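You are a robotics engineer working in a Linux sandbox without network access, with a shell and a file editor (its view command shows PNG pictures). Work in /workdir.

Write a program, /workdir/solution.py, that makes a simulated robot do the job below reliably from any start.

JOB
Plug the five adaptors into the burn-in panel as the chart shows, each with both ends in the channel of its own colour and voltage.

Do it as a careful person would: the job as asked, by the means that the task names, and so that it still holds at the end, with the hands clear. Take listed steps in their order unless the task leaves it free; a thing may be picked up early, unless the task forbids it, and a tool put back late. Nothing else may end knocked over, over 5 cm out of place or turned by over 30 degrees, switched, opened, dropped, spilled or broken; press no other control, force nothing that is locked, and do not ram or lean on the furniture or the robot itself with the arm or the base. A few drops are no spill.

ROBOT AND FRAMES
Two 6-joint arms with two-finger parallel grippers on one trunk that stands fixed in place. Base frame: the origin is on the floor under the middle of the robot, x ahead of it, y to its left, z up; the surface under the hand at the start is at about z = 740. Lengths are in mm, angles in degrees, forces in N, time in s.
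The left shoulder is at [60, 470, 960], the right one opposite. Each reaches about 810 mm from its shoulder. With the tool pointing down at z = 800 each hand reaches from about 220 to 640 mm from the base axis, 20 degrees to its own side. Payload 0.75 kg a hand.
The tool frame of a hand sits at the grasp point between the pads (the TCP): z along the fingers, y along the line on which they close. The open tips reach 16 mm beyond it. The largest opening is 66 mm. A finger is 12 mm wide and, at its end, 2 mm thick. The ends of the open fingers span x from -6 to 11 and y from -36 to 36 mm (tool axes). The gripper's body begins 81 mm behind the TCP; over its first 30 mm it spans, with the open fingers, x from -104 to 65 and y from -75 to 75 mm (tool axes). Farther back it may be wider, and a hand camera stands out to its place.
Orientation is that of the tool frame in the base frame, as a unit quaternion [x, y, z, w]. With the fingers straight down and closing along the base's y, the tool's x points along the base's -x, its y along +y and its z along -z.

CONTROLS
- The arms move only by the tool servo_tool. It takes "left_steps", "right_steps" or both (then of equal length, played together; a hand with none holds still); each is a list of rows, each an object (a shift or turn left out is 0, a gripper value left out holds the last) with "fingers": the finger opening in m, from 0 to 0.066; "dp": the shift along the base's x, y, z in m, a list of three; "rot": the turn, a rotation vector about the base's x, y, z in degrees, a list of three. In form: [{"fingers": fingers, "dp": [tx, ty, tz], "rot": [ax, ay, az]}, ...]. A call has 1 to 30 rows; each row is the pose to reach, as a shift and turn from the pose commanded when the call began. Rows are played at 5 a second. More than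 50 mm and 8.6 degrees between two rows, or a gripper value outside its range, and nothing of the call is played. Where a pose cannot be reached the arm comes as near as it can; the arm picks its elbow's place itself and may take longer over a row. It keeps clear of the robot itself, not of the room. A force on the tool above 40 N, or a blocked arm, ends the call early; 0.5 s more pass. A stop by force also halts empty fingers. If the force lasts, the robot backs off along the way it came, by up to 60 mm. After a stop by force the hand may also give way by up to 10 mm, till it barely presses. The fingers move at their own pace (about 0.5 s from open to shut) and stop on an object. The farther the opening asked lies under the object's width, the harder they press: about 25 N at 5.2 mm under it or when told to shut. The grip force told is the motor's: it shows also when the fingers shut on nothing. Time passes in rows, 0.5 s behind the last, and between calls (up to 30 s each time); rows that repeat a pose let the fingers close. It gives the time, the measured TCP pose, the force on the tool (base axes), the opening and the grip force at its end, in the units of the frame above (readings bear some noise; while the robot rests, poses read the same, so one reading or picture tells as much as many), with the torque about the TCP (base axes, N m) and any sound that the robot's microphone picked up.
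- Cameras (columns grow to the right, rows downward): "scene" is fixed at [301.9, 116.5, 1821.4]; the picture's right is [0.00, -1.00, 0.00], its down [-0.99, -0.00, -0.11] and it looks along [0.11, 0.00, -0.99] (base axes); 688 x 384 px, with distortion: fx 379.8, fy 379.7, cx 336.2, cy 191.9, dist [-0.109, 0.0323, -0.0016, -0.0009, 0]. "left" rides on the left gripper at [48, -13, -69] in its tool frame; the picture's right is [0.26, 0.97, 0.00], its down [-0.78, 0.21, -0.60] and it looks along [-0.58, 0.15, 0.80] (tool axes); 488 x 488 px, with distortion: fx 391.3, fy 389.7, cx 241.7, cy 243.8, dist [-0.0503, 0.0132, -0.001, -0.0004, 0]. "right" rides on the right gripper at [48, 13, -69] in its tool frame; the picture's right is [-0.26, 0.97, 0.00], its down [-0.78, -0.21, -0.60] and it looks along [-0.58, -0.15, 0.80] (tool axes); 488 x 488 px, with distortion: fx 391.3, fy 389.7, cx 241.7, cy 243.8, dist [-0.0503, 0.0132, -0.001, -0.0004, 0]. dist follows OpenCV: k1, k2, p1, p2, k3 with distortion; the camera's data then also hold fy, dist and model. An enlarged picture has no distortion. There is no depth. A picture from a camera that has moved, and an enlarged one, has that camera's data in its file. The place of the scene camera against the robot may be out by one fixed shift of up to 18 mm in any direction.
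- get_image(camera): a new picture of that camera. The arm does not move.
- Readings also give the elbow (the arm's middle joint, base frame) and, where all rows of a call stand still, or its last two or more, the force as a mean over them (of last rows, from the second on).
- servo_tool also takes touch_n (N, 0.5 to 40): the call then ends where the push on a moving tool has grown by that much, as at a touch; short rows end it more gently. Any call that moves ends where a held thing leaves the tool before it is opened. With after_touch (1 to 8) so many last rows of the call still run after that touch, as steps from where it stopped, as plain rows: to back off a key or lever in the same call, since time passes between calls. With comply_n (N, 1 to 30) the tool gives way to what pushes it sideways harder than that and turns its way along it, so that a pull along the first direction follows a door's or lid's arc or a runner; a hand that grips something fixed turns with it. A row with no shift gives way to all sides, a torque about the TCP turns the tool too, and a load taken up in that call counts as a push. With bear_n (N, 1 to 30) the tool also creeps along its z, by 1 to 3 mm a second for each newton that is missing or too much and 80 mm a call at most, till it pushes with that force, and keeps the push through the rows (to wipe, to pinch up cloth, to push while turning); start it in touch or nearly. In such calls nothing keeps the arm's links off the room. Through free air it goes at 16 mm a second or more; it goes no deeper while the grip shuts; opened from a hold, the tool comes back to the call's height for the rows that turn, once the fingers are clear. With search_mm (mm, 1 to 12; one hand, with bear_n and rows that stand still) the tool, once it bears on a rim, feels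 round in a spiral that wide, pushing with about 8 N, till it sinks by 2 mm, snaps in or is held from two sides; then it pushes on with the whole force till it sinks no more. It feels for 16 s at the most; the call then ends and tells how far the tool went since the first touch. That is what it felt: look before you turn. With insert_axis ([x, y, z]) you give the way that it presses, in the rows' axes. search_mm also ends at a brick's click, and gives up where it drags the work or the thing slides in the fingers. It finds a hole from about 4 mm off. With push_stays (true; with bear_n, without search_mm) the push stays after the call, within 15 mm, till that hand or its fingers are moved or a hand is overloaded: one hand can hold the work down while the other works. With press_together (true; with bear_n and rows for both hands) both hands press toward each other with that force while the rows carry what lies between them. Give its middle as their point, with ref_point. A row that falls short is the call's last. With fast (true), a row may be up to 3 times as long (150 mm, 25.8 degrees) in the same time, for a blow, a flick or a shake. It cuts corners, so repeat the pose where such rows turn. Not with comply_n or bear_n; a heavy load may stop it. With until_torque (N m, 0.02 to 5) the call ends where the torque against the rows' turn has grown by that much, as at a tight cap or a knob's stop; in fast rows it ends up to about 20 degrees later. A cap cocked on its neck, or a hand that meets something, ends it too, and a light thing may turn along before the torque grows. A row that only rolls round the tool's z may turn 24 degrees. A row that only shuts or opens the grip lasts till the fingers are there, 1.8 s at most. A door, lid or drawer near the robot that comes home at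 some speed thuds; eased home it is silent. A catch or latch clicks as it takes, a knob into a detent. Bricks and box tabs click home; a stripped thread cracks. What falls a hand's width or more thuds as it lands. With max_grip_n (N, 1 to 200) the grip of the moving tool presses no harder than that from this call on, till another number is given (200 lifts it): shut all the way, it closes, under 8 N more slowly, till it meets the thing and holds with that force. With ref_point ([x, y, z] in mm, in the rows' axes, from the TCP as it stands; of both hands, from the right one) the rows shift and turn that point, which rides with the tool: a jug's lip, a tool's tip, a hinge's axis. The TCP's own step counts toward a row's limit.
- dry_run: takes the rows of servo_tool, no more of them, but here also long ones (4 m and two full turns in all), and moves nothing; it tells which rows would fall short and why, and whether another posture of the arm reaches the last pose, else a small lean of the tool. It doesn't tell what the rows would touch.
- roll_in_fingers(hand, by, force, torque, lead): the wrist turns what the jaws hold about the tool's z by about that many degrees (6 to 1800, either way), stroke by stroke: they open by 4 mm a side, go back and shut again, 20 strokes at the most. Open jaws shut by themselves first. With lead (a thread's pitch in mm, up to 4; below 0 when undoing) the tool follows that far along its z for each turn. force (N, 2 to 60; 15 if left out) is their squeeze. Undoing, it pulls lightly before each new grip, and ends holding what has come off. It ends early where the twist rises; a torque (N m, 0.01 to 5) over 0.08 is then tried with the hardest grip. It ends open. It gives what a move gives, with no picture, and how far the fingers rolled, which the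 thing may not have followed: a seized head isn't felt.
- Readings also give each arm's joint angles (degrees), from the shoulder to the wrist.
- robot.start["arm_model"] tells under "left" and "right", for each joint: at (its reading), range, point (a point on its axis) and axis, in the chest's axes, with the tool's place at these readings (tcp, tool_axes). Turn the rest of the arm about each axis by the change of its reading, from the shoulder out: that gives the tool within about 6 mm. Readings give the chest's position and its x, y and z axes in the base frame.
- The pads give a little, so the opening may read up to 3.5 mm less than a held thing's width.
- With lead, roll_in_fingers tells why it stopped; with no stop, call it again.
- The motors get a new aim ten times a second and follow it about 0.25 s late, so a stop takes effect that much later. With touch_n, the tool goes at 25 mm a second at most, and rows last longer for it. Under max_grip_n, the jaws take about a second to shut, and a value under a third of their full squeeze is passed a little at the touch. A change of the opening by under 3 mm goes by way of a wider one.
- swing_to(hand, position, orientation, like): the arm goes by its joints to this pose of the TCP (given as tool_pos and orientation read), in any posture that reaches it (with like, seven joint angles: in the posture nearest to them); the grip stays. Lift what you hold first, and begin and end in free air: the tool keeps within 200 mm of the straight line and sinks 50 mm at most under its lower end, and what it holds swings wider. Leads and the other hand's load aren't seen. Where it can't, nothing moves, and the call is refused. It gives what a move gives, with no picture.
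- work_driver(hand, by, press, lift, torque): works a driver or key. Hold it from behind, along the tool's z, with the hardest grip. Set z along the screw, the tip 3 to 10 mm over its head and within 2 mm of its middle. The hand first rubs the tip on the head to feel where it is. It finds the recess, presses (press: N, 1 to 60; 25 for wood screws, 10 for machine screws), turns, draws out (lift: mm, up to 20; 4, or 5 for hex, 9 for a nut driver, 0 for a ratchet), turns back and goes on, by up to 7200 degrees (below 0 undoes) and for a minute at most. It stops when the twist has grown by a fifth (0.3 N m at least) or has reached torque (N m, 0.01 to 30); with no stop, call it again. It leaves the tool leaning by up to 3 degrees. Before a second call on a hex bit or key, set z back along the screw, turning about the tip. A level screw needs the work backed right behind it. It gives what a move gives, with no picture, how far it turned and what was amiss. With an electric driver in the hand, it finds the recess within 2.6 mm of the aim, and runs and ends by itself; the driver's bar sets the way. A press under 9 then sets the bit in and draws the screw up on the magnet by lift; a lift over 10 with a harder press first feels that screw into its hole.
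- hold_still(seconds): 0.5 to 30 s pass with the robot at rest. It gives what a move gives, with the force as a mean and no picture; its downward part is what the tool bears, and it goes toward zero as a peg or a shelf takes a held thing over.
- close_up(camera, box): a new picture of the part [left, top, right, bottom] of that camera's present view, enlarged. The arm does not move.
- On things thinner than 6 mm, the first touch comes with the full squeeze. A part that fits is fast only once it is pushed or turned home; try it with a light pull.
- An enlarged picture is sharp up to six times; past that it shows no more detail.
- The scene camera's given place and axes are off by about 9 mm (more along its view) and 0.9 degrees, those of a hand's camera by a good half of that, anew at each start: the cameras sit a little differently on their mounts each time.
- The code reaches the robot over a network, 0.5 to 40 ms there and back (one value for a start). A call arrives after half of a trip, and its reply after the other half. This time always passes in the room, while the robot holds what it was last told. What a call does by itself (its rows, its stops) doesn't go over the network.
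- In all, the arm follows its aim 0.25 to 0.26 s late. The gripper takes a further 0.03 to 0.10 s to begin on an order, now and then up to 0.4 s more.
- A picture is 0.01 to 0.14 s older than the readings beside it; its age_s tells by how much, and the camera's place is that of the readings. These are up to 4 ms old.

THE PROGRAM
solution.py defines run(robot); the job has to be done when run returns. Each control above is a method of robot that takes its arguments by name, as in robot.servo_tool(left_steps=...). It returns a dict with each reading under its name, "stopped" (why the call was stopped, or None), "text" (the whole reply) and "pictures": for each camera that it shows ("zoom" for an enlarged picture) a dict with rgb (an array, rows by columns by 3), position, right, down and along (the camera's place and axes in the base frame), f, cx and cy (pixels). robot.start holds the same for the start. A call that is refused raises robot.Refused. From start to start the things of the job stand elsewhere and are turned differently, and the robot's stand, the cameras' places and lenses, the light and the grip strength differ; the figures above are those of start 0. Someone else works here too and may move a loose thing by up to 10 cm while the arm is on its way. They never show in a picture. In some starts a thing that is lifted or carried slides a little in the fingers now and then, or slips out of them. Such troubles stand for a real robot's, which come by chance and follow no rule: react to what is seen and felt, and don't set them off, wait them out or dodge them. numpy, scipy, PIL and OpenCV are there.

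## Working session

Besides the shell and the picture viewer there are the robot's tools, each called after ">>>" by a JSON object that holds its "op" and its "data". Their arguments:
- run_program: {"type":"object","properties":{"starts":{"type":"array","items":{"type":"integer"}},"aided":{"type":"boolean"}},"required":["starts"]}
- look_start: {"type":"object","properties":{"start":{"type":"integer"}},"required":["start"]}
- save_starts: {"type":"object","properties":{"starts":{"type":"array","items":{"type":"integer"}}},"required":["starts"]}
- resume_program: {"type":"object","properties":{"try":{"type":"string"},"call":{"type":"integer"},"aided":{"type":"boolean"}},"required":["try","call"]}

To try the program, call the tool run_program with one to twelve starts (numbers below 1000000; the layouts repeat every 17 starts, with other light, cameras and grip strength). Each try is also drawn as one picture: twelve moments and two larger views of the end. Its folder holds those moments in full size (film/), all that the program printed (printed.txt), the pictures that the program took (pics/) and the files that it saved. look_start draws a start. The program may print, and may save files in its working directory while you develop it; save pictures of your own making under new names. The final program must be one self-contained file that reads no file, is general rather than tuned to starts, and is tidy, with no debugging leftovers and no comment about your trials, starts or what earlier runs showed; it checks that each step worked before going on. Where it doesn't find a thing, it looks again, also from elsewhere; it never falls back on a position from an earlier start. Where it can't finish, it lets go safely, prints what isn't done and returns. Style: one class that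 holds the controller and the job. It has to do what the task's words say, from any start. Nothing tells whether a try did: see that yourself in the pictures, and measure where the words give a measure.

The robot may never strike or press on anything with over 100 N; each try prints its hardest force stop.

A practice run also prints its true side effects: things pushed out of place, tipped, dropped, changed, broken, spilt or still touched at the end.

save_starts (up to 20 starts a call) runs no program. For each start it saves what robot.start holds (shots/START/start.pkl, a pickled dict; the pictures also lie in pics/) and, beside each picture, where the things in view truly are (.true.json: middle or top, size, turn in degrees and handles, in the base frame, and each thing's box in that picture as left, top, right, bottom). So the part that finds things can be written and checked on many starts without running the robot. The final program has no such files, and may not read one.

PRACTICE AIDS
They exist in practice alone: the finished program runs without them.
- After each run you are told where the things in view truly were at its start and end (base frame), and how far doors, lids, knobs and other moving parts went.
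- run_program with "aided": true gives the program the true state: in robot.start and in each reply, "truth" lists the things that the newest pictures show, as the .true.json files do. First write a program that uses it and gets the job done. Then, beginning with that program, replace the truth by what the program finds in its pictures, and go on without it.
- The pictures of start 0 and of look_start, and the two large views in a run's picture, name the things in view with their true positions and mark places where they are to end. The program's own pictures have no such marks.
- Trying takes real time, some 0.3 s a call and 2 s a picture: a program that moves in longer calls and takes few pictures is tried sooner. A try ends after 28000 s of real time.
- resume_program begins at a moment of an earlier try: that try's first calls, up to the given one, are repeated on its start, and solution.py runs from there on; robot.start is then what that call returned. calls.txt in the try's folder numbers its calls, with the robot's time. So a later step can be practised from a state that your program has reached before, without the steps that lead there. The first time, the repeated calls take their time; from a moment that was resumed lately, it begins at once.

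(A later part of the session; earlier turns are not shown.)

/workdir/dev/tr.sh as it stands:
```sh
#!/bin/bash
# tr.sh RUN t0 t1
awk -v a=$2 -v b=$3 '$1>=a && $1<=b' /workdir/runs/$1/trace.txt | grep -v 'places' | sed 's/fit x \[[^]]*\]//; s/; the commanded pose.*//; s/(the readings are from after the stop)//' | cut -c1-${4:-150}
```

```bash
cd /workdir/dev; ./tr.sh 037_start2013 440 800 220
```

```text
  442    MISS left [-58.9 278.   79.5] [-5.  -4.8  2. ] [-1.   0.4 -0.3] [12.0, 15.6, 0.0, 118.4, -16.1, 25.8, 22.3]
  442     look 93 l 54 1.0  [-58.2 275.8  86.3] d [5.7 2.5 4.9] [ 1.1 -2.9  2.1]
  442    held [-22.5   0.   -3. ] (-36 276 90 y2)
  444     look 94 l 49 0.89  [-45.  283.   51.8] d [1.6 2.1 0.4] [ 0.2 -0.1 -0.3]
  444    held [-22.5   0.1  -3.2] (-23 283 55 y-0)
  445     . None [-5.5  0.3 -0.1] [-5.0, 0.9, 1.0]
  446     . None [-2.2 -0.  -0.5] [-5.0, 0.1, 1.8]
  446     . 0 [ 0.6  1.1 -0.3] [-4.1, 0.7, 1.0]
  447     . 1.5 [4.7 0.4 0.7] [-6.6, 2.1, 1.9]
  447    find_way_in -> True
  448     . 10 [11.8  0.   0.5] [-17.9, 1.9, -1.2]
  449     HEARD snap
  449     . 13 [16.8 -0.1  0.3] [-27.8, 1.7, 3.9]
  450     . 1 [16.7 -0.   0.5] [-8.6, 0.1, 7.2]
  452     . None [18.5  0.5 -3.8] [1.0, 0.6, 1.5]
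  455     . 8 [18.4  0.1 -4.8] [-19.1, 1.6, 5.5]
  456     . 11 [18.5 -0.  -4.8] [-22.0, 1.8, -0.1]
  456     . 14 [18.7 -0.  -4.8] [-26.1, 0.9, -1.9]
  458     . 1 [18.4  0.3 -4.5] [-4.9, 0.7, 1.4]
  460   confirm left white mains
  460     look 95 l 83 0.95  [-55.4 274.8 104.5] d [-0.1 -1.7 -0.7] [-0.4 -0.1 -0.6]
  460    measure_gap -> -0.6
  460  plug_in white load
  460   pick_up left white load 24
  463    MISS left [-147.2   -6.9   61.1] [-0.9  6.1 -3.4] [ 1.4  0.1 -0.2] [54.3, 30.9, 0.0, 98.5, -29.0, 44.2, 69.9]
  463    look 96 l 247 0.98  [-155.7   -5.9   53.3] d [-7.6 -5.1 -4.5] [-0.7  3.8 -0.7]
  463    found  n 43 share 0.83 shown 1.00 (-96 -14 7 y-33) score 2.60
  466    look 97 l 119 1.0  [-111.2    4.8   32.9] d [4.4 2.3 5.3] [-1.1 -3.2  1.4]
  469    grip 11.2 [-12.5   0.   -2.1]
  469   insert left
  473     look 98 l 50 0.98  [-43.3 219.   78.8] d [ 1.5  1.7 -1.4] [-0.4  0.3 -0.6]
  473    held [-12.3  -0.   -2.4] (-31 219 81 y-0)
  474     look 99 l 52 1.0  [-30.8 217.7  52.1] d [-0.3  0.3  0. ] [-0.  -0.2 -0. ]
  474    held [-11.7   0.   -3. ] (-19 218 55 y0)
  476     . None [-5.1 -1.4  0.1] [-4.9, 1.0, 1.1]
  476     . None [-5.8 -0.9 -0.7] [1.7, -2.0, 0.1]
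  477     . None [-2.7  0.1 -0.9] [-4.7, 2.0, 1.0]
  478     . 0 [ 0.5 -0.1  0.2] [-5.1, -0.3, 2.4]
  479     . 1.5 [ 2.5 -0.4  0.3] [-7.8, 1.8, 1.1]
  479     . 3 [ 4.4 -0.5  0.1] [-12.4, 2.6, 4.4]
  480     . 5 [ 5.8 -0.7 -0.2] [-14.9, 3.2, 3.8]
  480    find_way_in -> True
  481     HEARD snap
  481     . 10 [10.2 -1.  -0.3] [-23.4, 4.6, 2.7]
  482     . 1 [10.  -0.7 -0.1] [-7.9, 1.9, 4.1]
  485     . 8 [11.3 -0.8  0.7] [-18.4, 1.8, 3.0]
  486     . 11 [11.5 -0.9  0.2] [-26.8, 5.0, 6.2]
  487     . 1 [11.3 -0.3  0.5] [-4.8, 1.3, 3.6]
  490   confirm left white load
  490     look 100 l 99 1.0  [-47.6 214.8 109.9] d [ 0.2 -1.2 -0.1] [-0.1  0.3 -0.3]
  490    measure_gap -> -0.5
  490  clear_lane black
  490  plug_in black mains
  490   survey -134.2
  493    MISS left [-195.  -134.2  170. ] [ 0.4 -1.3 -6.7] [ 1.1 -0.5 -0.5] [60.6, 47.3, 0.0, 43.2, -5.5, 90.8, 55.8]
  493    look 101 l 307 0.94  [-198.1 -141.8  160.6] d [-3.4 -6.3 -2.7] [-1.3  3.  -2.8]
  493   free_spot -> (-182 -108 18 y30 p-0 r42)
  493   pick_up right black mains 27
  502    MISS left [-200.  270.  190.] [-0.   1.4 10. ] [-0.7  0.   0.5] [14.7, -8.6, 0.0, 119.9, -4.2, 68.4, 15.2]
  508    look 102 r 382 0.96  [-163.4 -139.2   58.8] d [6.4 1.2 2.6] [-1.4  0.8 -0.3]
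  508    found  n 47 share 0.60 shown 1.00 (-127 -88 11 y74) score 2.15
  508    TROUBLE the plug has moved
  508  recover 
  510  plug_in black mains
  510   survey -136.7
  518    MISS left [-195.  -136.7  170. ] [ 3.   0.1 -7.7] [ 1.   0.1 -0.5] [60.8, 46.9, 0.0, 43.8, -8.1, 90.8, 59.0]
  518    look 103 l 317 1.0  [-192.4 -136.7  161.8] d [-0.4 -0.  -0.5] [0.1 0.3 0.2]
  518   free_spot -> (-167 -105 12 y0)
  518   pick_up left black mains 12
  521    MISS left [-160.  -134.5  112. ] [ 1.   4.  -4.8] [0.6 0.1 0.3] [59.2, 48.8, 0.0, 51.5, -12.8, 78.3, 60.6]
  524    MISS left [-150.8 -132.3   72.8] [ 0.6  1.8 -0.2] [ 2.5 -0.9 -0.2] [59.8, 62.4, 0.0, 32.4, -16.3, 91.8, 134.3]
  524    look 104 l 129 0.62 UNANCHORED [-150.2 -130.5   72.6] d [0. 0. 0.] [-0. -0.  0.]
  524    found  n 54 share 0.69 shown 1.00 (-121 -85 15 y74) score 2.40
  524    TROUBLE the plug has moved
  524  recover 
  524  plug_in black mains
  524   survey -136.7
  529    MISS left [-160.  -133.6  112. ] [ 1.3  1.6 -6.2] [0.3 1.7 0.8] [58.6, 49.8, 0.0, 49.4, -11.1, 79.7, 60.0]
  530    look 105 l 307 1.0  [-196.5 -139.9  170.5] d [ 0.2 -0.2  0.7] [ 0.  -0.1  0.1]
  530   free_spot -> (-170 -98 18 y30 p-0 r42)
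  530   pick_up right black mains 30
  536    MISS left [-200.  270.  190.] [ 0.3 -1.8  9.2] [-1.   0.3  0.5] [14.9, -8.3, 0.0, 119.7, -3.6, 68.2, 15.0]
  542    MISS right [-147.3 -156.3   63.9] [-1.6 -2.8 -5.9] [-0.3  1.9  0.5] [48.2, 33.8, 0.0, 97.1, 41.1, 24.8, -63.0]
  542    look 106 r 303 0.81  [-162.4 -157.    52.2] d [-13.5   2.1  -5.8] [0.1 3.4 1.8]
  542    found None
  543    look 107 r 266 0.94  [-166.5 -148.7   60.5] d [ 0.1 -0.3 -1.5] [-0.1 -0.3  0. ]
  543    found  n 46 share 0.63 shown 1.00 (-127 -89 12 y74) score 2.21
  543    TROUBLE the plug has moved
  543  recover 
  543  tug black mains
  543   survey -89.1
  549    MISS right [-200. -420.  190.] [1.8 4.4 7. ] [ 0.4 -0.3 -0.7] [34.8, -1.1, 0.0, 110.7, -2.4, 68.9, 36.7]
  552    look 108 l 361 1.0  [-196.6  -87.1  163.8] d [-0.7  0.1 -0.8] [-0.1 -0.1  0.4]
  552   best_pinch -> right (-168 -174 0 y-161 p4 r180) (-233 -142 8 y180 p4 r180)
  556   MISS left [-200.  270.  190.] [ 3.1 -1.6  9.3] [-0.8  0.1  0.8] [15.0, -7.8, 0.0, 119.1, -4.1, 68.2, 15.2]
  558   MISS right [-183.8 -179.7   67. ] [-1.1 -3.6 -4.9] [-0.6  0.5 -0.2] [56.7, 38.6, 0.0, 77.5, -5.7, 60.6, 41.2]
  558   look 109 r 168 0.92  [-177.7 -188.3   67.2] d [ 7.2 -5.   5.2] [-3.8 -2.8 -1. ]
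  560   look 110 r 27 1.0  [-169.3 -174.4   22.6] d [-0.5  0.6 -0.9] [-0.1  0.4 -0.1]
  567   MISS right [-232.5 -142.2    8. ] [ 20.8 -14.6   0.2] [-0.9 -1.2 -1.5] [61.5, 44.9, 0.0, 78.3, -6.1, 52.2, 66.1]
  573   survey -89.1
  576    MISS right [-200. -420.  190.] [-18.4  15.6   5.2] [1.1 0.7 1. ] [36.2, -3.9, 0.0, 115.2, 3.4, 65.8, 33.5]
  578    MISS left [-195.   -89.1  170. ] [-1.8 -1.6 -8. ] [ 0.9 -0.1 -0.7] [58.8, 35.3, 0.0, 64.9, -8.6, 80.9, 57.5]
  578    look 111 l 366 1.0  [-196.6  -90.7  162. ] d [0.3 0.1 0. ] [ 0.1 -0.1 -0.1]
  578  plug_in black mains
  578   survey -70
  580    look 112 l 349 1.0  [-190.3  -69.3  169.2] d [ 0.2 -0.2  0.6] [-0.2 -0.1  0.1]
  580   survey -180
  582    MISS left [-200.  270.  190.] [0.4 3.  7.1] [-1.1 -0.1  0.3] [14.0, -8.5, 0.0, 120.3, -3.8, 67.5, 13.6]
  584    look 113 r 234 0.98  [-198.1 -176.9  166.5] d [0.7 0.3 0. ] [-0.1 -1.4 -0.3]
  584   survey 80
  589    look 114 l 236 1.0  [-195.2   80.9  166. ] d [ 0.7  0.4 -0.4] [ 0.  -1.   0.7]
  589   survey -310
  592    look 115 r 82 1.0  [-195.9 -308.   170.2] d [-1.1  1.3  0.9] [0.  0.8 0.1]
  592   survey 230
  596    look 116 l 127 0.95  [-191.9  230.   170.8] d [ 3.1  0.7 -0. ] [ 0.4 -1.9  0.4]
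  596   survey -110 -140
  599    MISS left [-140. -110.  170.] [ -0.   -0.3 -12.6] [ 1.2 -0.  -0.1] [54.3, 50.3, 0.0, 38.2, -5.9, 93.3, 50.8]
  599    look 117 l 274 1.0  [-142.3 -110.5  157.7] d [-2.3 -0.2  0.3] [-0.6  2.6 -1.7]
  599   survey 10 -140
  601    look 118 l 235 1.0  [-136.1   11.9  172. ] d [ 0.3 -0.1  0.2] [ 0.1 -0.4  1. ]
  601   survey -240 -140
  603    MISS left [-200.  270.  190.] [-0.3 -1.8  7.2] [-0.8 -0.   0.5] [15.3, -8.0, 0.0, 119.9, -3.9, 68.5, 14.7]
  605    look 119 r 125 1.0  [-140.3 -240.8  165.9] d [-0.4 -0.7  0.1] [-0.  -0.2 -0. ]
  605   survey 160 -140
  609    look 120 l 130 0.99  [-140.4  159.4  169.8] d [ 1.2  0.8 -0. ] [ 0.1 -1.6  0.5]
  609   survey -380 -140
  612    look 121 r 15 1.0 UNANCHORED [-140.2 -378.2  169.7] d [0. 0. 0.] [ 0. -0.  0.]
  612   survey 320 -140
  615    look 122 l 43 0.91  [-136.8  323.8  170.4] d [2.7 3.9 0.1] [ 0.8 -1.9  0.1]
  615   survey -30 -255 205 -16
  618    look 123 l 186 0.96  [-259.7  -35.9  201.2] d [-4.6 -6.6  0.5] [-2.   3.5 -1.3]
  618   survey -180 -255 205 -16
  623    look 124 r 169 0.98  [-253.9 -180.8  201.4] d [ 1.3 -0.6  0.4] [-0.5 -0.4 -0.7]
  623   survey 130 -255 205 -16
  627    look 125 l 149 0.99  [-252.2  130.2  203.8] d [ 1.5 -0.5 -1.6] [ 0.2 -1.   0.4]
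  627   survey -330 -255 205 -16
  630    look 126 r 43 1.0  [-254.  -328.3  205.6] d [0.3 0.6 0.4] [0.5 1.  0.1]
  630   survey 290 -255 205 -16
  634    look 127 l 54 0.79  [-252.6  293.1  200.6] d [ 3.8  2.1 -3.4] [ 0.5 -2.  -0.3]
  634   survey -50 -265
  637    look 128 l 417 0.95  [-272.6  -52.   169.6] d [-8.5 -1.2  3.6] [0.1 4.2 1. ]
  637   survey -190 -265
  640    MISS left [-200.  270.  190.] [ 6.9 -3.2  9.8] [-1.  -0.6  0.6] [14.7, -7.6, 0.0, 118.8, -3.9, 67.3, 14.4]
  642    MISS right [-265. -190.  170.] [-0.7 -1.3 -5.8] [-0.5  0.1  1. ] [65.2, 21.1, 0.0, 87.9, -4.9, 66.0, 64.8]
  642    look 129 r 257 0.98  [-264.  -192.2  162.3] d [ 1.7 -0.9 -1.8] [-0.3 -1.6  0.6]
  642   survey 110 -265
  646    look 130 l 286 0.99  [-266.5  110.2  167.3] d [ 0.5  0.1 -0.3] [-0.1 -1.1  0.7]
  646   survey -340 -265
  650    MISS right [-265. -340.  170.] [2.9 3.9 4.8] [ 0.3 -0.5  0.9] [53.2, -1.6, 0.0, 116.9, -2.3, 58.7, 52.9]
  650    look 131 r 72 0.99  [-263.9 -335.9  175.3] d [-1.8  0.2  0.6] [0.1 0.7 0.2]
  650   survey 270 -265
  653    look 132 l 125 0.89  [-259.9  270.9  173. ] d [5.7 0.9 0.7] [ 0.3 -2.3 -0. ]
  653   TROUBLE the plug was not found
  653  recover 
  653  survey -70
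  657   MISS left [-195.  -70.  170.] [-0.2 -0.2 -8.2] [ 1.3  0.2 -0.3] [56.6, 32.5, 0.0, 69.6, -5.7, 80.4, 54.3]
  657   look 133 l 352 1.0  [-199.3  -70.8  161.7] d [-4.1 -0.6 -0.1] [-0.4  2.8 -0.9]
  657  survey -180
  662   MISS right [-195. -180.  170.] [-2.7 -1.1 -7.3] [-0.7  0.4  0.6] [58.1, 29.6, 0.0, 74.0, -3.2, 71.6, 57.9]
  662   look 134 r 219 0.99  [-197.4 -180.9  162.3] d [ 0.2  0.3 -0.4] [-0.1 -0.4 -0.4]
  662  survey 80
  666   look 135 l 237 1.0  [-195.7   81.2  169.2] d [ 0.3  0.6 -0.1] [ 0.  -0.9  0.8]
  666  survey -310
  669   look 136 r 80 1.0  [-197.2 -308.7  171.8] d [-0.8  0.9  0.7] [0.2 0.7 0.2]
  669  survey 230
  672   look 137 l 123 0.95  [-191.5  230.   170.8] d [3.6 0.9 0.3] [ 0.3 -1.8  0.2]
  672  survey -110 -140
  675   MISS left [-140. -110.  170.] [ -1.3   1.3 -12.3] [ 1.2 -0.2 -0.3] [54.4, 49.4, 0.0, 39.9, -6.1, 92.5, 50.8]
  675   look 138 l 276 1.0  [-143.9 -109.   157.8] d [-2.6 -0.4  0.1] [-0.4  2.5 -1.7]
  675  survey 10 -140
  677   look 139 l 233 1.0  [-135.4   10.2  171.9] d [ 0.6 -0.3  0.4] [ 0.  -0.4  1.1]
  677  survey -240 -140
  679   MISS left [-200.  270.  190.] [ 0.3 -1.3  6.4] [-0.9 -0.2  0.5] [15.0, -8.0, 0.0, 120.1, -3.7, 68.1, 14.3]
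  681   MISS right [-140. -240.  170.] [-0.3 -0.5 -6.2] [-0.4  0.2  0.7] [48.4, 26.4, 0.0, 79.1, -2.4, 68.7, 47.9]
  681   look 140 r 126 1.0  [-141.1 -240.7  163.8] d [-0.8 -0.2 -0.1] [-0.  -0.1 -0.1]
  681  survey 160 -140
  685   look 141 l 140 1.0  [-140.1  163.4  170.5] d [ 1.2  1.4 -0.2] [ 0.2 -1.6  0.5]
  685  survey -380 -140
  688   look 142 r 15 1.0 UNANCHORED [-138.4 -377.8  168.2] d [0. 0. 0.] [-0.  0.  0.]
  688  survey 320 -140
  690   look 143 l 43 0.93  [-138.6  325.   170.7] d [2.9 3.9 0.3] [ 0.7 -1.8  0.1]
  690  survey -30 -255 205 -16
  694   look 144 l 172 0.97  [-259.   -35.6  200.9] d [-4.9 -6.7  0.4] [-1.9  3.4 -1.2]
  694  survey -180 -255 205 -16
  697   MISS left [-200.  270.  190.] [-1.3 -3.3  6.7] [-0.7  0.4  0.5] [15.6, -7.4, 0.0, 119.6, -4.4, 69.0, 16.5]
  699   look 145 r 168 0.98  [-252.5 -180.2  199.9] d [ 1.4 -0.8  0.5] [-0.5 -0.3 -0.7]
  699  survey 130 -255 205 -16
  703   look 146 l 155 0.99  [-250.2  130.8  201.6] d [ 1.4 -0.7 -2.3] [ 0.2 -1.   0.4]
  703  survey -330 -255 205 -16
  706   look 147 r 46 1.0  [-255.  -327.2  208.4] d [-0.4  1.7  0.7] [0.3 0.9 0. ]
  706  survey 290 -255 205 -16
  709   look 148 l 45 0.74  [-254.2  291.4  200.1] d [ 3.9  1.4 -2.3] [ 0.6 -1.8 -0.2]
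  709  survey -50 -265
  712   look 149 l 415 0.96  [-272.3  -51.2  168.5] d [-8.4 -0.6  3. ] [0.  4.  0.7]
  712  survey -190 -265
  716   MISS left [-200.  270.  190.] [ 6.3 -4.3  8.9] [-1.  -0.7  0.2] [14.9, -7.7, 0.0, 119.0, -3.9, 67.0, 14.4]
  718   MISS right [-265. -190.  170.] [-3.5  2.2 -5.5] [-0.4 -0.3  0.7] [65.7, 21.1, 0.0, 87.8, -5.2, 65.9, 65.5]
  718   look 150 r 263 0.99  [-266.4 -190.   162.4] d [ 2.1 -2.2 -2.1] [-0.2 -1.6  0.7]
  718  survey 110 -265
  722   look 151 l 291 0.99  [-266.5  111.7  167.6] d [ 0.7  0.2 -0.5] [-0.1 -1.1  0.8]
  722  survey -340 -265
  725   look 152 r 72 1.0  [-266.5 -339.3  171.3] d [-1.6  0.2  0.9] [0.1 0.8 0.2]
  725  survey 270 -265
  729   look 153 l 123 0.86  [-259.2  273.   173. ] d [5.3 0.9 0.9] [ 0.4 -2.5 -0. ]
  729  recover 
  729  check black mains
  732   MISS left [-60.6  30.  107.8] [ -2.8   1.  -11.1] [0.8 0.1 0.1] [43.1, 30.9, 0.0, 88.7, -24.4, 49.6, 54.9]
  732   confirm left black mains
  733     look 154 l 138 0.99  [-62.3  33.3 108. ] d [-3.   3.7  0.4] [-0.   2.4  0.6]
  734     look 155 l 130 1.0  [-59.4  46.4 106.8] d [-0.   0.5 -0.3] [0.  0.1 0.1]
  735     look 156 l 148 0.99  [-62.8  12.6 104.8] d [-0.8 -0.6 -0.4] [-0.   0.1 -0.2]
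  736    look 157 l 152 0.99  [-30.7  33.9  72.4] d [0.9 0.9 0.4] [-0.1 -0.3  0.2]
  742     TROUBLE the fingers shut to 0.0 mm, not on the plug
  742  recover 
  743  plug_in black load
  743   survey -135.8
  745    look 158 l 304 0.98  [-194.  -140.7  166. ] d [-0.9 -4.9 -0. ] [-0.4  1.1 -2.1]
  745   free_spot -> (-96 -136 6 y0)
  745   pick_up right black load 24
  749    MISS left [-200.  270.  190.] [ 1.3 -1.7 10.2] [-0.8 -0.   0.7] [15.0, -8.4, 0.0, 119.5, -4.0, 68.2, 15.5]
  752    MISS right [-159.1 -173.6   61.3] [-2.7 -6.6 -8.2] [-1.   0.2  0.1] [58.9, 33.9, 0.0, 93.4, -23.2, 34.5, 55.3]
  752    look 159 r 269 1.0  [-160.6 -180.2   52.4] d [ 1.2  0.1 -0.7] [-0.1  0.5  0.9]
  752    found None
  753    look 160 r 288 1.0  [-169.4 -154.6   59.2] d [ 0.3  0.2 -0.4] [ 0.1 -0.1 -0.1]
  753    found None
  755    look 161 r 257 1.0  [-154.4 -192.2   60.6] d [-0.6 -0.   0. ] [-0.1  0.2  0.2]
  755    found None
  755    TROUBLE the plug is not where it was
  755  recover 
  755  survey -180
  757   MISS right [-195. -180.  170.] [ 8.1  2.2 -1.9] [-0.4 -0.9 -0.5] [58.1, 30.2, 0.0, 71.8, -4.9, 72.3, 60.1]
  757   look 162 r 209 0.99  [-188.2 -177.5  168.7] d [-1.4  0.3  0.6] [-0.4 -1.2 -1.3]
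  757  survey -70
  760   MISS right [-200. -420.  190.] [-4.8  2.6  6.9] [ 0.8  0.1 -0.7] [32.6, -3.0, 0.0, 113.8, 3.8, 67.2, 31.2]
  763   look 163 l 350 1.0  [-196.2  -67.2  165.1] d [-0.3  0.1 -0.3] [-0.1 -0.2  0.5]
  763  survey -310
  765   MISS left [-200.  270.  190.] [ 0.2 -1.6  6.2] [-0.9 -0.2  0.7] [15.1, -8.3, 0.0, 120.2, -4.1, 67.5, 15.1]
  767   look 164 r 83 1.0  [-197.8 -307.1  171.5] d [-0.6  0.6  0.5] [0.  0.9 0.3]
  767  survey 80
  771   look 165 l 232 1.0  [-194.6   81.6  170. ] d [0.7 0.4 0.2] [-0.  -1.1  0.6]
  771  survey 230
  772   look 166 l 123 0.94  [-190.3  229.9  171.9] d [3.6 1.  0.1] [ 0.3 -1.8  0.3]
  772  survey -110 -140
  776   MISS left [-140. -110.  170.] [  0.7  -1.  -11. ] [ 0.4 -0.3 -0.6] [54.2, 49.7, 0.0, 39.0, -5.7, 92.5, 50.4]
  776   look 167 l 270 1.0  [-142.1 -111.5  159.5] d [-2.7 -0.5  0.5] [-0.3  2.6 -1.7]
  776  survey -240 -140
  779   MISS left [-200.  270.  190.] [2.2 0.6 8.2] [-0.7 -0.1  0.7] [14.9, -7.9, 0.0, 119.6, -4.2, 68.3, 15.6]
  780   MISS right [-140. -240.  170.] [-1.2  2.  -5.7] [-0.4  0.2  0.7] [48.6, 26.7, 0.0, 78.6, -2.4, 68.9, 48.0]
  780   look 168 r 128 0.99  [-141.6 -238.2  163.9] d [-0.5 -0.1 -0.3] [ 0.  -0.1 -0. ]
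  780  survey 10 -140
  785   look 169 l 241 1.0  [-141.6   11.1  166.4] d [-0.3 -0.1 -0.6] [ 0.  -0.5  0.9]
  785  survey -380 -140
  789   look 170 r 13 1.0 UNANCHORED [-138.6 -379.   170.9] d [0. 0. 0.] [-0.  0. -0.]
  789  survey 160 -140
  792   look 171 l 131 1.0  [-136.9  161.2  171. ] d [1.8 1.1 0.3] [ 0.1 -1.6  0.4]
  792  survey 320 -140
  794   look 172 l 42 0.89  [-137.7  325.   169.3] d [3.1 3.7 0.8] [ 0.8 -1.9  0.2]
  794  survey -180 -255 205 -16
  797   MISS right [-255. -180.  205.] [-2.   0.9 -7.6] [-0.8 -0.7  0.4] [56.6, 30.7, 0.0, 66.6, 13.5, 88.9, 55.2]
  797   look 173 r 166 0.99  [-255.6 -179.6  198.1] d [ 1.4 -0.5  0.7] [-0.5 -0.4 -0.7]
  797  survey -30 -255 205 -16
```

```bash
cd /workdir/dev; sed -n 275,545p job.py
```

```text
    def survey(self, y, x=-195, z=170, tilt=5):
        """Looks down on the table from over this place, and notes where the loose plugs lie."""
        hand = self.hands_for(y)[0]
        self.give_way_to(hand)
        self.travel(hand, frame((x, y, z), attitude(0, tilt)), OPEN)
        view = self.look(hand)
        for plug in self.loose():
            found = find_lying(view, plug, self.places.get(plug))
            if found:
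                self.places[plug] = found.pose

    def search(self, plug):
        """Makes sure that the plug's place is known, looking from ever more sides."""
        for ys, view in ((SURVEY, ()), ((320, 160, 10, -110, -240, -380), (-140,)), ((290, 130, -30, -180, -330), BACK_VIEW),
                         ((270, 110, -50, -190, -340), (-265,))):
            for y in sorted(ys, key=lambda y: abs(y - self.hints.get(plug, 0))):
                if plug in self.places:
                    return
                self.survey(y, *view)
        if plug not in self.places:
            raise RuntimeError("the plug was not found")

    def fit_at_socket(self, view, plug, poses, sigma, reaches):
        """A black plug cannot be told from the dark ring of its socket, so that ring is left out."""
        ring = [(inv(view.camera) @ socket_pose(*plug), box([0], (-9, 9), (-9, 9)))] * (plug == ("black", "load"))
        return fit_near(view, plug, poses, sigma, reaches, view.fingers | cover(view, ring, 2))

    def measure_hold(self, hand):
        """Sees how the plug sits between the fingers, where it may have slid."""
        arm, view = self.arms[hand], self.look(hand)
        colour, kind = arm.plug
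        askew = kind == "mains" and self.opening(hand) > width_in(kind, arm.held) - 0.4
        sigma = [3, 2, 3, 6, 4, 4] if askew else [3, 0.4, 3, 0.5, 4, 0.5]
        fits = [self.fit_at_socket(view, arm.plug, [self.pose(hand) @ arm.held], sigma, reaches)
                for reaches in ((1.5, 1, 0.5, 0), (7, 5, 3, 2, 1, 0.5, 0))]
        fit = fits[fits[1].count > fits[0].count + 2]
        if fit.share > (0.35 if colour == "white" else 0.55):
            arm.held = inv(self.pose(hand)) @ fit.pose

    def measure_gap(self, hand, plug):
        """How far the plug stands out from home, or None where it does not show in its socket."""
        view = self.look(hand)
        home, out = (self.fit_at_socket(view, plug, [frame((-gap, 0, 0)) @ socket_pose(*plug) for gap in gaps],
                                        [3, 0.4, 0.4, 1, 1.5, 1], (2, 1, 0.5, 0))
                     for gaps in ([0], np.arange(3, SHAPES[plug[1]].pins, 3)))
        fit = out if out.count > home.count + 2 else home
        return -fit.pose[0, 3] if view.anchored and fit.share > 0.4 else None

    # ------------------------------------------------------------ handling a plug

    def close_on(self, hand, plug, place, hold):
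        """Shuts the fingers, and takes the plug to lie square between them."""
        arm, width = self.arms[hand], width_in(plug[1], hold)
        self.grip(hand, 0)
        if not width - 3.6 < self.opening(hand) < width + 5:
            shut_to = self.opening(hand)
            self.grip(hand, min(OPEN, max(width, shut_to) + 2 * FINGER_PLAY))
            raise RuntimeError(f"the fingers shut to {shut_to} mm, not on the plug")
        miss = inv(place @ hold) @ self.pose(hand)
        arm.plug, arm.held = plug, inv(hold @ twist(np.r_[miss[:3, 3], turn_of(miss)] * [1, 0, 1, 0, 1, 0]))
        self.hints[plug], self.snapped = place[1, 3], False

    def pick_up(self, hand, plug, hold):
        kind, width = plug[1], width_in(plug[1], hold)
        self.give_way_to(hand)
        expected = self.places.pop(plug)
        self.hints[plug] = expected[1, 3]
        for aside in (0, 20, -20):
            self.travel(hand, expected @ hold @ frame((12, aside, -68)), OPEN)
            if found := find_lying(self.look(hand), plug, expected):
                break
        else:
            raise RuntimeError("the plug is not where it was")
        place = self.places[plug] = found.pose
        if norm((place - expected)[:2, 3]) > 25 or on_its_side(place) != on_its_side(expected) or self.strain(hand, place @ hold) == np.inf:
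            raise RuntimeError("the plug has moved")
        self.move(hand, place @ hold @ frame((0, 0, -26)), fingers=width + 2 * FINGER_PLAY)
        view = self.look(hand)
        found = fit_lying(view, plug, self.places.pop(plug))
        if found.share < 0.4 and filled(view, plug, found.pose) < 0.7 or norm(turn_of(inv(place) @ found.pose)) > 40:
            raise RuntimeError("the plug has moved")
        self.come_down(hand, off_the_table(found.pose @ hold, width + 2 * FINGER_PLAY), (2, 2, 1.3))
        self.close_on(hand, plug, found.pose, hold)
        if self.opening(hand) > width + (1.5 if kind == "load" else -0.15) and self.setbacks % 3 < 2:
            raise RuntimeError("the plug does not lie square between the fingers")

    def let_go(self, hand):
        """Opens the fingers, and draws back to where the camera sees the plug."""
        arm = self.arms[hand]
        width, arm.plug = width_in(arm.plug[1], arm.held), None
        self.grip(hand, width + 2 * FINGER_PLAY)
        self.move(hand, self.pose(hand) @ frame((0, 0, -30)), self.pose(hand) @ frame((12, 0, -68)), fingers=OPEN)

    def lay_down(self, hand, place):
        arm = self.arms[hand]
        plug = arm.plug
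        self.travel(hand, frame((0, 0, 22)) @ place @ inv(arm.held))
        if abs(arm.held[1, 1]) > 0.7:
            self.measure_hold(hand)
        goal = off_the_table(place @ inv(arm.held), width_in(plug[1], arm.held) + 2 * FINGER_PLAY)
        self.move(hand, frame((0, 0, 6)) @ goal)
        self.settle(hand, goal, (5, 5, 1.5), 2)
        if self.pose(hand)[2, 3] > goal[2, 3] + 12:
            raise RuntimeError("the plug does not come down on the table")
        self.hints[plug] = place[1, 3]
        self.let_go(hand)
        if found := find_lying(self.look(hand), plug, place):
            self.places[plug] = found.pose

    def depth(self, hand):
        """How deep the held plug's pins are in its socket, and how far to the left and above it."""
        arm = self.arms[hand]
        return (self.pose(hand) @ arm.held - socket_pose(*arm.plug))[:3, 3] + [SHAPES[arm.plug[1]].pins, 0, 0]

    def at_depth(self, hand, depth, aside=(0, 0)):
        """The hand's pose that gives the held plug this depth."""
        arm = self.arms[hand]
        return socket_pose(*arm.plug) @ frame((depth - SHAPES[arm.plug[1]].pins, *aside)) @ inv(arm.held)

    def find_way_in(self, hand, aside):
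        """Sets the pins on the socket and presses lightly; tells whether they went in."""
        self.settle(hand, self.at_depth(hand, -5, aside), (2, 1.2, 1.2))
        self.move(hand, self.at_depth(hand, -2, aside))
        aim = np.array(aside, float)
        for force in (0, 1.5, 3, 5, 8):
            self.move(hand, self.at_depth(hand, max(self.depth(hand)[0], -2) + 2.5, aim), push=force)
            if self.depth(hand)[0] > 4.5:
                return True
            aim += 0.6 * (aside - self.depth(hand)[1:])
        return False

    def press(self, hand, forces, limit, till_snap):
        """Pushes ever harder, till the force read reaches the limit or the plug goes no deeper."""
        pins, entry = SHAPES[self.arms[hand].plug[1]].pins, self.depth(hand)
        for force in forces:
            before = self.depth(hand)[0]
            self.move(hand, self.at_depth(hand, before + (np.clip(pins + 1 - before, 1, 4) if till_snap else 1), entry[1:]), push=force)
            depth = self.depth(hand)
            skated, stalled = norm((depth - entry)[1:]) > 3.5, force > 20 and depth[0] < before + 0.4
            if till_snap and self.snapped or skated or stalled or norm(self.reading[hand + "_contact_force"]) > limit:
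                break
        self.move(hand, self.pose(hand), push=1)

    def press_home(self, hand):
        self.press(hand, (10, 13, 16, 19, 21, 23, 25), 31, True)

    def seat(self, hand):
        """Takes a new grip, which frees the plug of any twist from the fingers, and pushes it to its stop."""
        self.grip(hand, self.opening(hand) + 6)
        too_high = self.pose(hand)[2, 3] - SOCKET_HEIGHT + SHAPES[self.arms[hand].plug[1]].grip_down
        if too_high > 2:
            self.move(hand, frame((0, 0, -too_high)) @ self.pose(hand))
        self.grip(hand, 0)
        self.press(hand, (8, 11, 14), 26, False)

    def draw_out(self, hand):
        """Takes the held plug straight back from the panel."""
        for _ in range(3):
            depth = self.depth(hand)
            if depth[0] > -3:
                self.move(hand, self.at_depth(hand, -6, depth[1:]), push=-8 * (depth[0] > 4))

    def insert(self, hand):
        arm = self.arms[hand]
        for asides in (((0, 0), (0, 0), (0, 1.8), (0, -1.8)),
                       ((0, 0), (1.6, 0), (-1.6, 0), (0, 3.4), (0, -3.4)),
                       ((0, 0), (1.5, 2), (-1.5, -2), (-1.5, 2), (1.5, -2))):
            self.travel(hand, self.at_depth(hand, -22, (0, 28)))
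            self.measure_hold(hand)
            self.move(hand, self.at_depth(hand, -12), self.at_depth(hand, -7))
            self.measure_hold(hand)
            for aside in asides:
                self.snapped = False
                if self.find_way_in(hand, aside) and not self.snapped:
                    self.press_home(hand)
                if self.snapped:
                    self.plugged.add(arm.plug)
                    return self.seat(hand)
                if abs(self.depth(hand)[0]) < 6:
                    arm.offset[0] += 0.7 * (0.6 - self.depth(hand)[0])      # the pins stand on the panel's face
                self.draw_out(hand)
        raise RuntimeError("the plug did not go in")

    def least_gap(self, hand, plug, hold):
        """The gap at a plug's socket, seen from up to three sides."""
        gaps = []
        for aside in (0, 15, -15):
            self.settle(hand, socket_pose(*plug) @ hold @ frame((12, aside, -68)), 10, 1)
            if (gap := self.measure_gap(hand, plug)) is not None:
                gaps.append(gap)
                if gap < 0:
                    break
        return min(gaps, default=None)

    def confirm(self, hand, plug):
        """Sees that the plug is fully home.  Where the pictures leave a doubt, it is gripped and pushed again."""
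        socket = socket_pose(*plug)
        hold = self.best_hold(hand, plug, socket)
        gap = self.least_gap(hand, plug, hold)
        if gap is not None and gap < 0:
            return
        self.plugged.discard(plug)
        self.hints[plug] = socket[1, 3]
        place = frame((-(gap or 0), 0, 0)) @ socket
        self.move(hand, place @ hold @ frame((0, 0, -26)), fingers=width_in(plug[1], hold) + 2 * FINGER_PLAY)
        self.look(hand)
        self.settle(hand, place @ hold, 1.2)
        self.close_on(hand, plug, place, hold)
        if gap is None or gap > 2:
            self.press_home(hand)
        self.plugged.add(plug)
        self.seat(hand)
        self.let_go(hand)
        if (self.least_gap(hand, plug, hold) or 0) > 2:
            raise RuntimeError("the plug does not go home")

    # ------------------------------------------------------------ making room

    def free_spot(self, plug, area, usable, lanes=(), yaws=(0, -15, 15, -30, 30), roll=0):
        """A bare place in the area for which usable(place) holds, away from other plugs and hanging leads; or None."""
        colour, kind = plug
        shape = SHAPES[kind]
        across = np.linspace(-1, 1, 17)
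        body = box(np.linspace(-shape.length - 8, shape.pins + 4, 16), across * (shape.half_width + 4), [0])
        fingers = box(np.linspace(-10, 10, 6) - shape.grip_back, across * (shape.half_width + FINGER_PLAY + 8), [0])
        footprint = np.vstack([body, fingers]) + [shape.length / 2, 0, 0]
        steps = box(np.arange(*area.ahead, 6), np.arange(*area.left, 4), yaws)
        spots = carry(frame((area.x, area.y, area.yaw), turn((0, 0, area.yaw))), steps)
        middles, ways = spots[:, 0] + 1j * spots[:, 1], np.exp(1j * np.radians(spots[:, 2]))
        points = middles[:, None] + ways[:, None] * (footprint[:, 0] + 1j * footprint[:, 1])
        marking = likeness(self.table, "white") * (abs(MAP_Y) > PANEL_HALF_WIDTH + 30)
        cost = 600 * (1 - on_map(np.maximum(likeness(self.table, "table"), marking), points).mean(1))
        cost += abs(steps) @ [0.25, 1, 0.8] + 10 * np.maximum(spots[:, 0] + 72, 0)
        for other, place in self.places.items():
            if other != plug:
                size = SHAPES[other[1]]
                seen = (complex(*middle_of(other[1], place)[:2]) - middles) / ways
                behind, beside = -seen.real, abs(seen.imag) - size.half_width
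                cost += 200 * ramp(beside, shape.half_width + 28, shape.half_width + 12) * ramp(abs(behind), 80, 60)
                cost += 60 * ramp(beside, 20, 5) * (behind > -200)
        for hanging in {colour for colour, _ in self.plugged} - {colour} | set(lanes):
            cost += 150 * ramp(abs(spots[:, 1] - lane(hanging)) - 30 - shape.half_width, 26, 8)
        refused = []
        for x, y, yaw in spots[np.argsort(cost)]:
            if len(refused) > 60:
                break
            if not any(abs(x - a) + abs(y - b) + abs(yaw - c) / 2 < 14 for a, b, c in refused):
                if usable(spot := lying(kind, x, y, yaw, 0, roll)):
                    return spot
                refused.append((x, y, yaw))
        return None

    def lead_behind(self, plug):
        """The course of the lead for a hand's width from this plug."""
        tail = tail_of(plug[1], self.places[plug])
        return trace_lead(self.table, plug[0], tail, abs(MAP - tail) > 100)

    def best_pinch(self, plug):
        """The hand and its pose for taking hold of the lead near this plug, and the pose to which it is to draw it."""
        lead, bare, ways = self.lead_behind(plug), likeness(self.table, "table"), []
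        fingers = box(np.linspace(-12, 12, 13), np.linspace(-1, 1, 23) * (PINCH / 2 + 12), [0]) @ [1, 1j, 0]
        for at, askew, tilt in product(range(16, len(lead) - 5, 6), (0, -25, 25), (4, 14, 24, 34)):
            course = np.angle(lead[at - 5] - lead[at + 5], deg=True)
            yaw = course + askew - 180 * np.sign(course) * (abs(course) > 120)
            clutter = 1 - on_map(bare, lead[at] + fingers * np.exp(1j * np.radians(yaw))).mean()
            cost = abs(at - 30 - 16 * (self.setbacks % 3)) / 25 + abs(askew) / 15 + abs(yaw) / 60 + tilt / 20 + 20 * clutter
            x = max(np.clip(lead[0].real - 50, -190, -140) - abs(lead[at] - lead[0]), -260)
            goal = frame((x, np.clip(lead[0].imag, -370, 330), 8), attitude(np.clip(yaw - course, -90, 90), 4))
            ways.append((cost, frame((lead[at].real, lead[at].imag, 0), attitude(yaw, tilt)), goal))
        best = (np.inf,)
```

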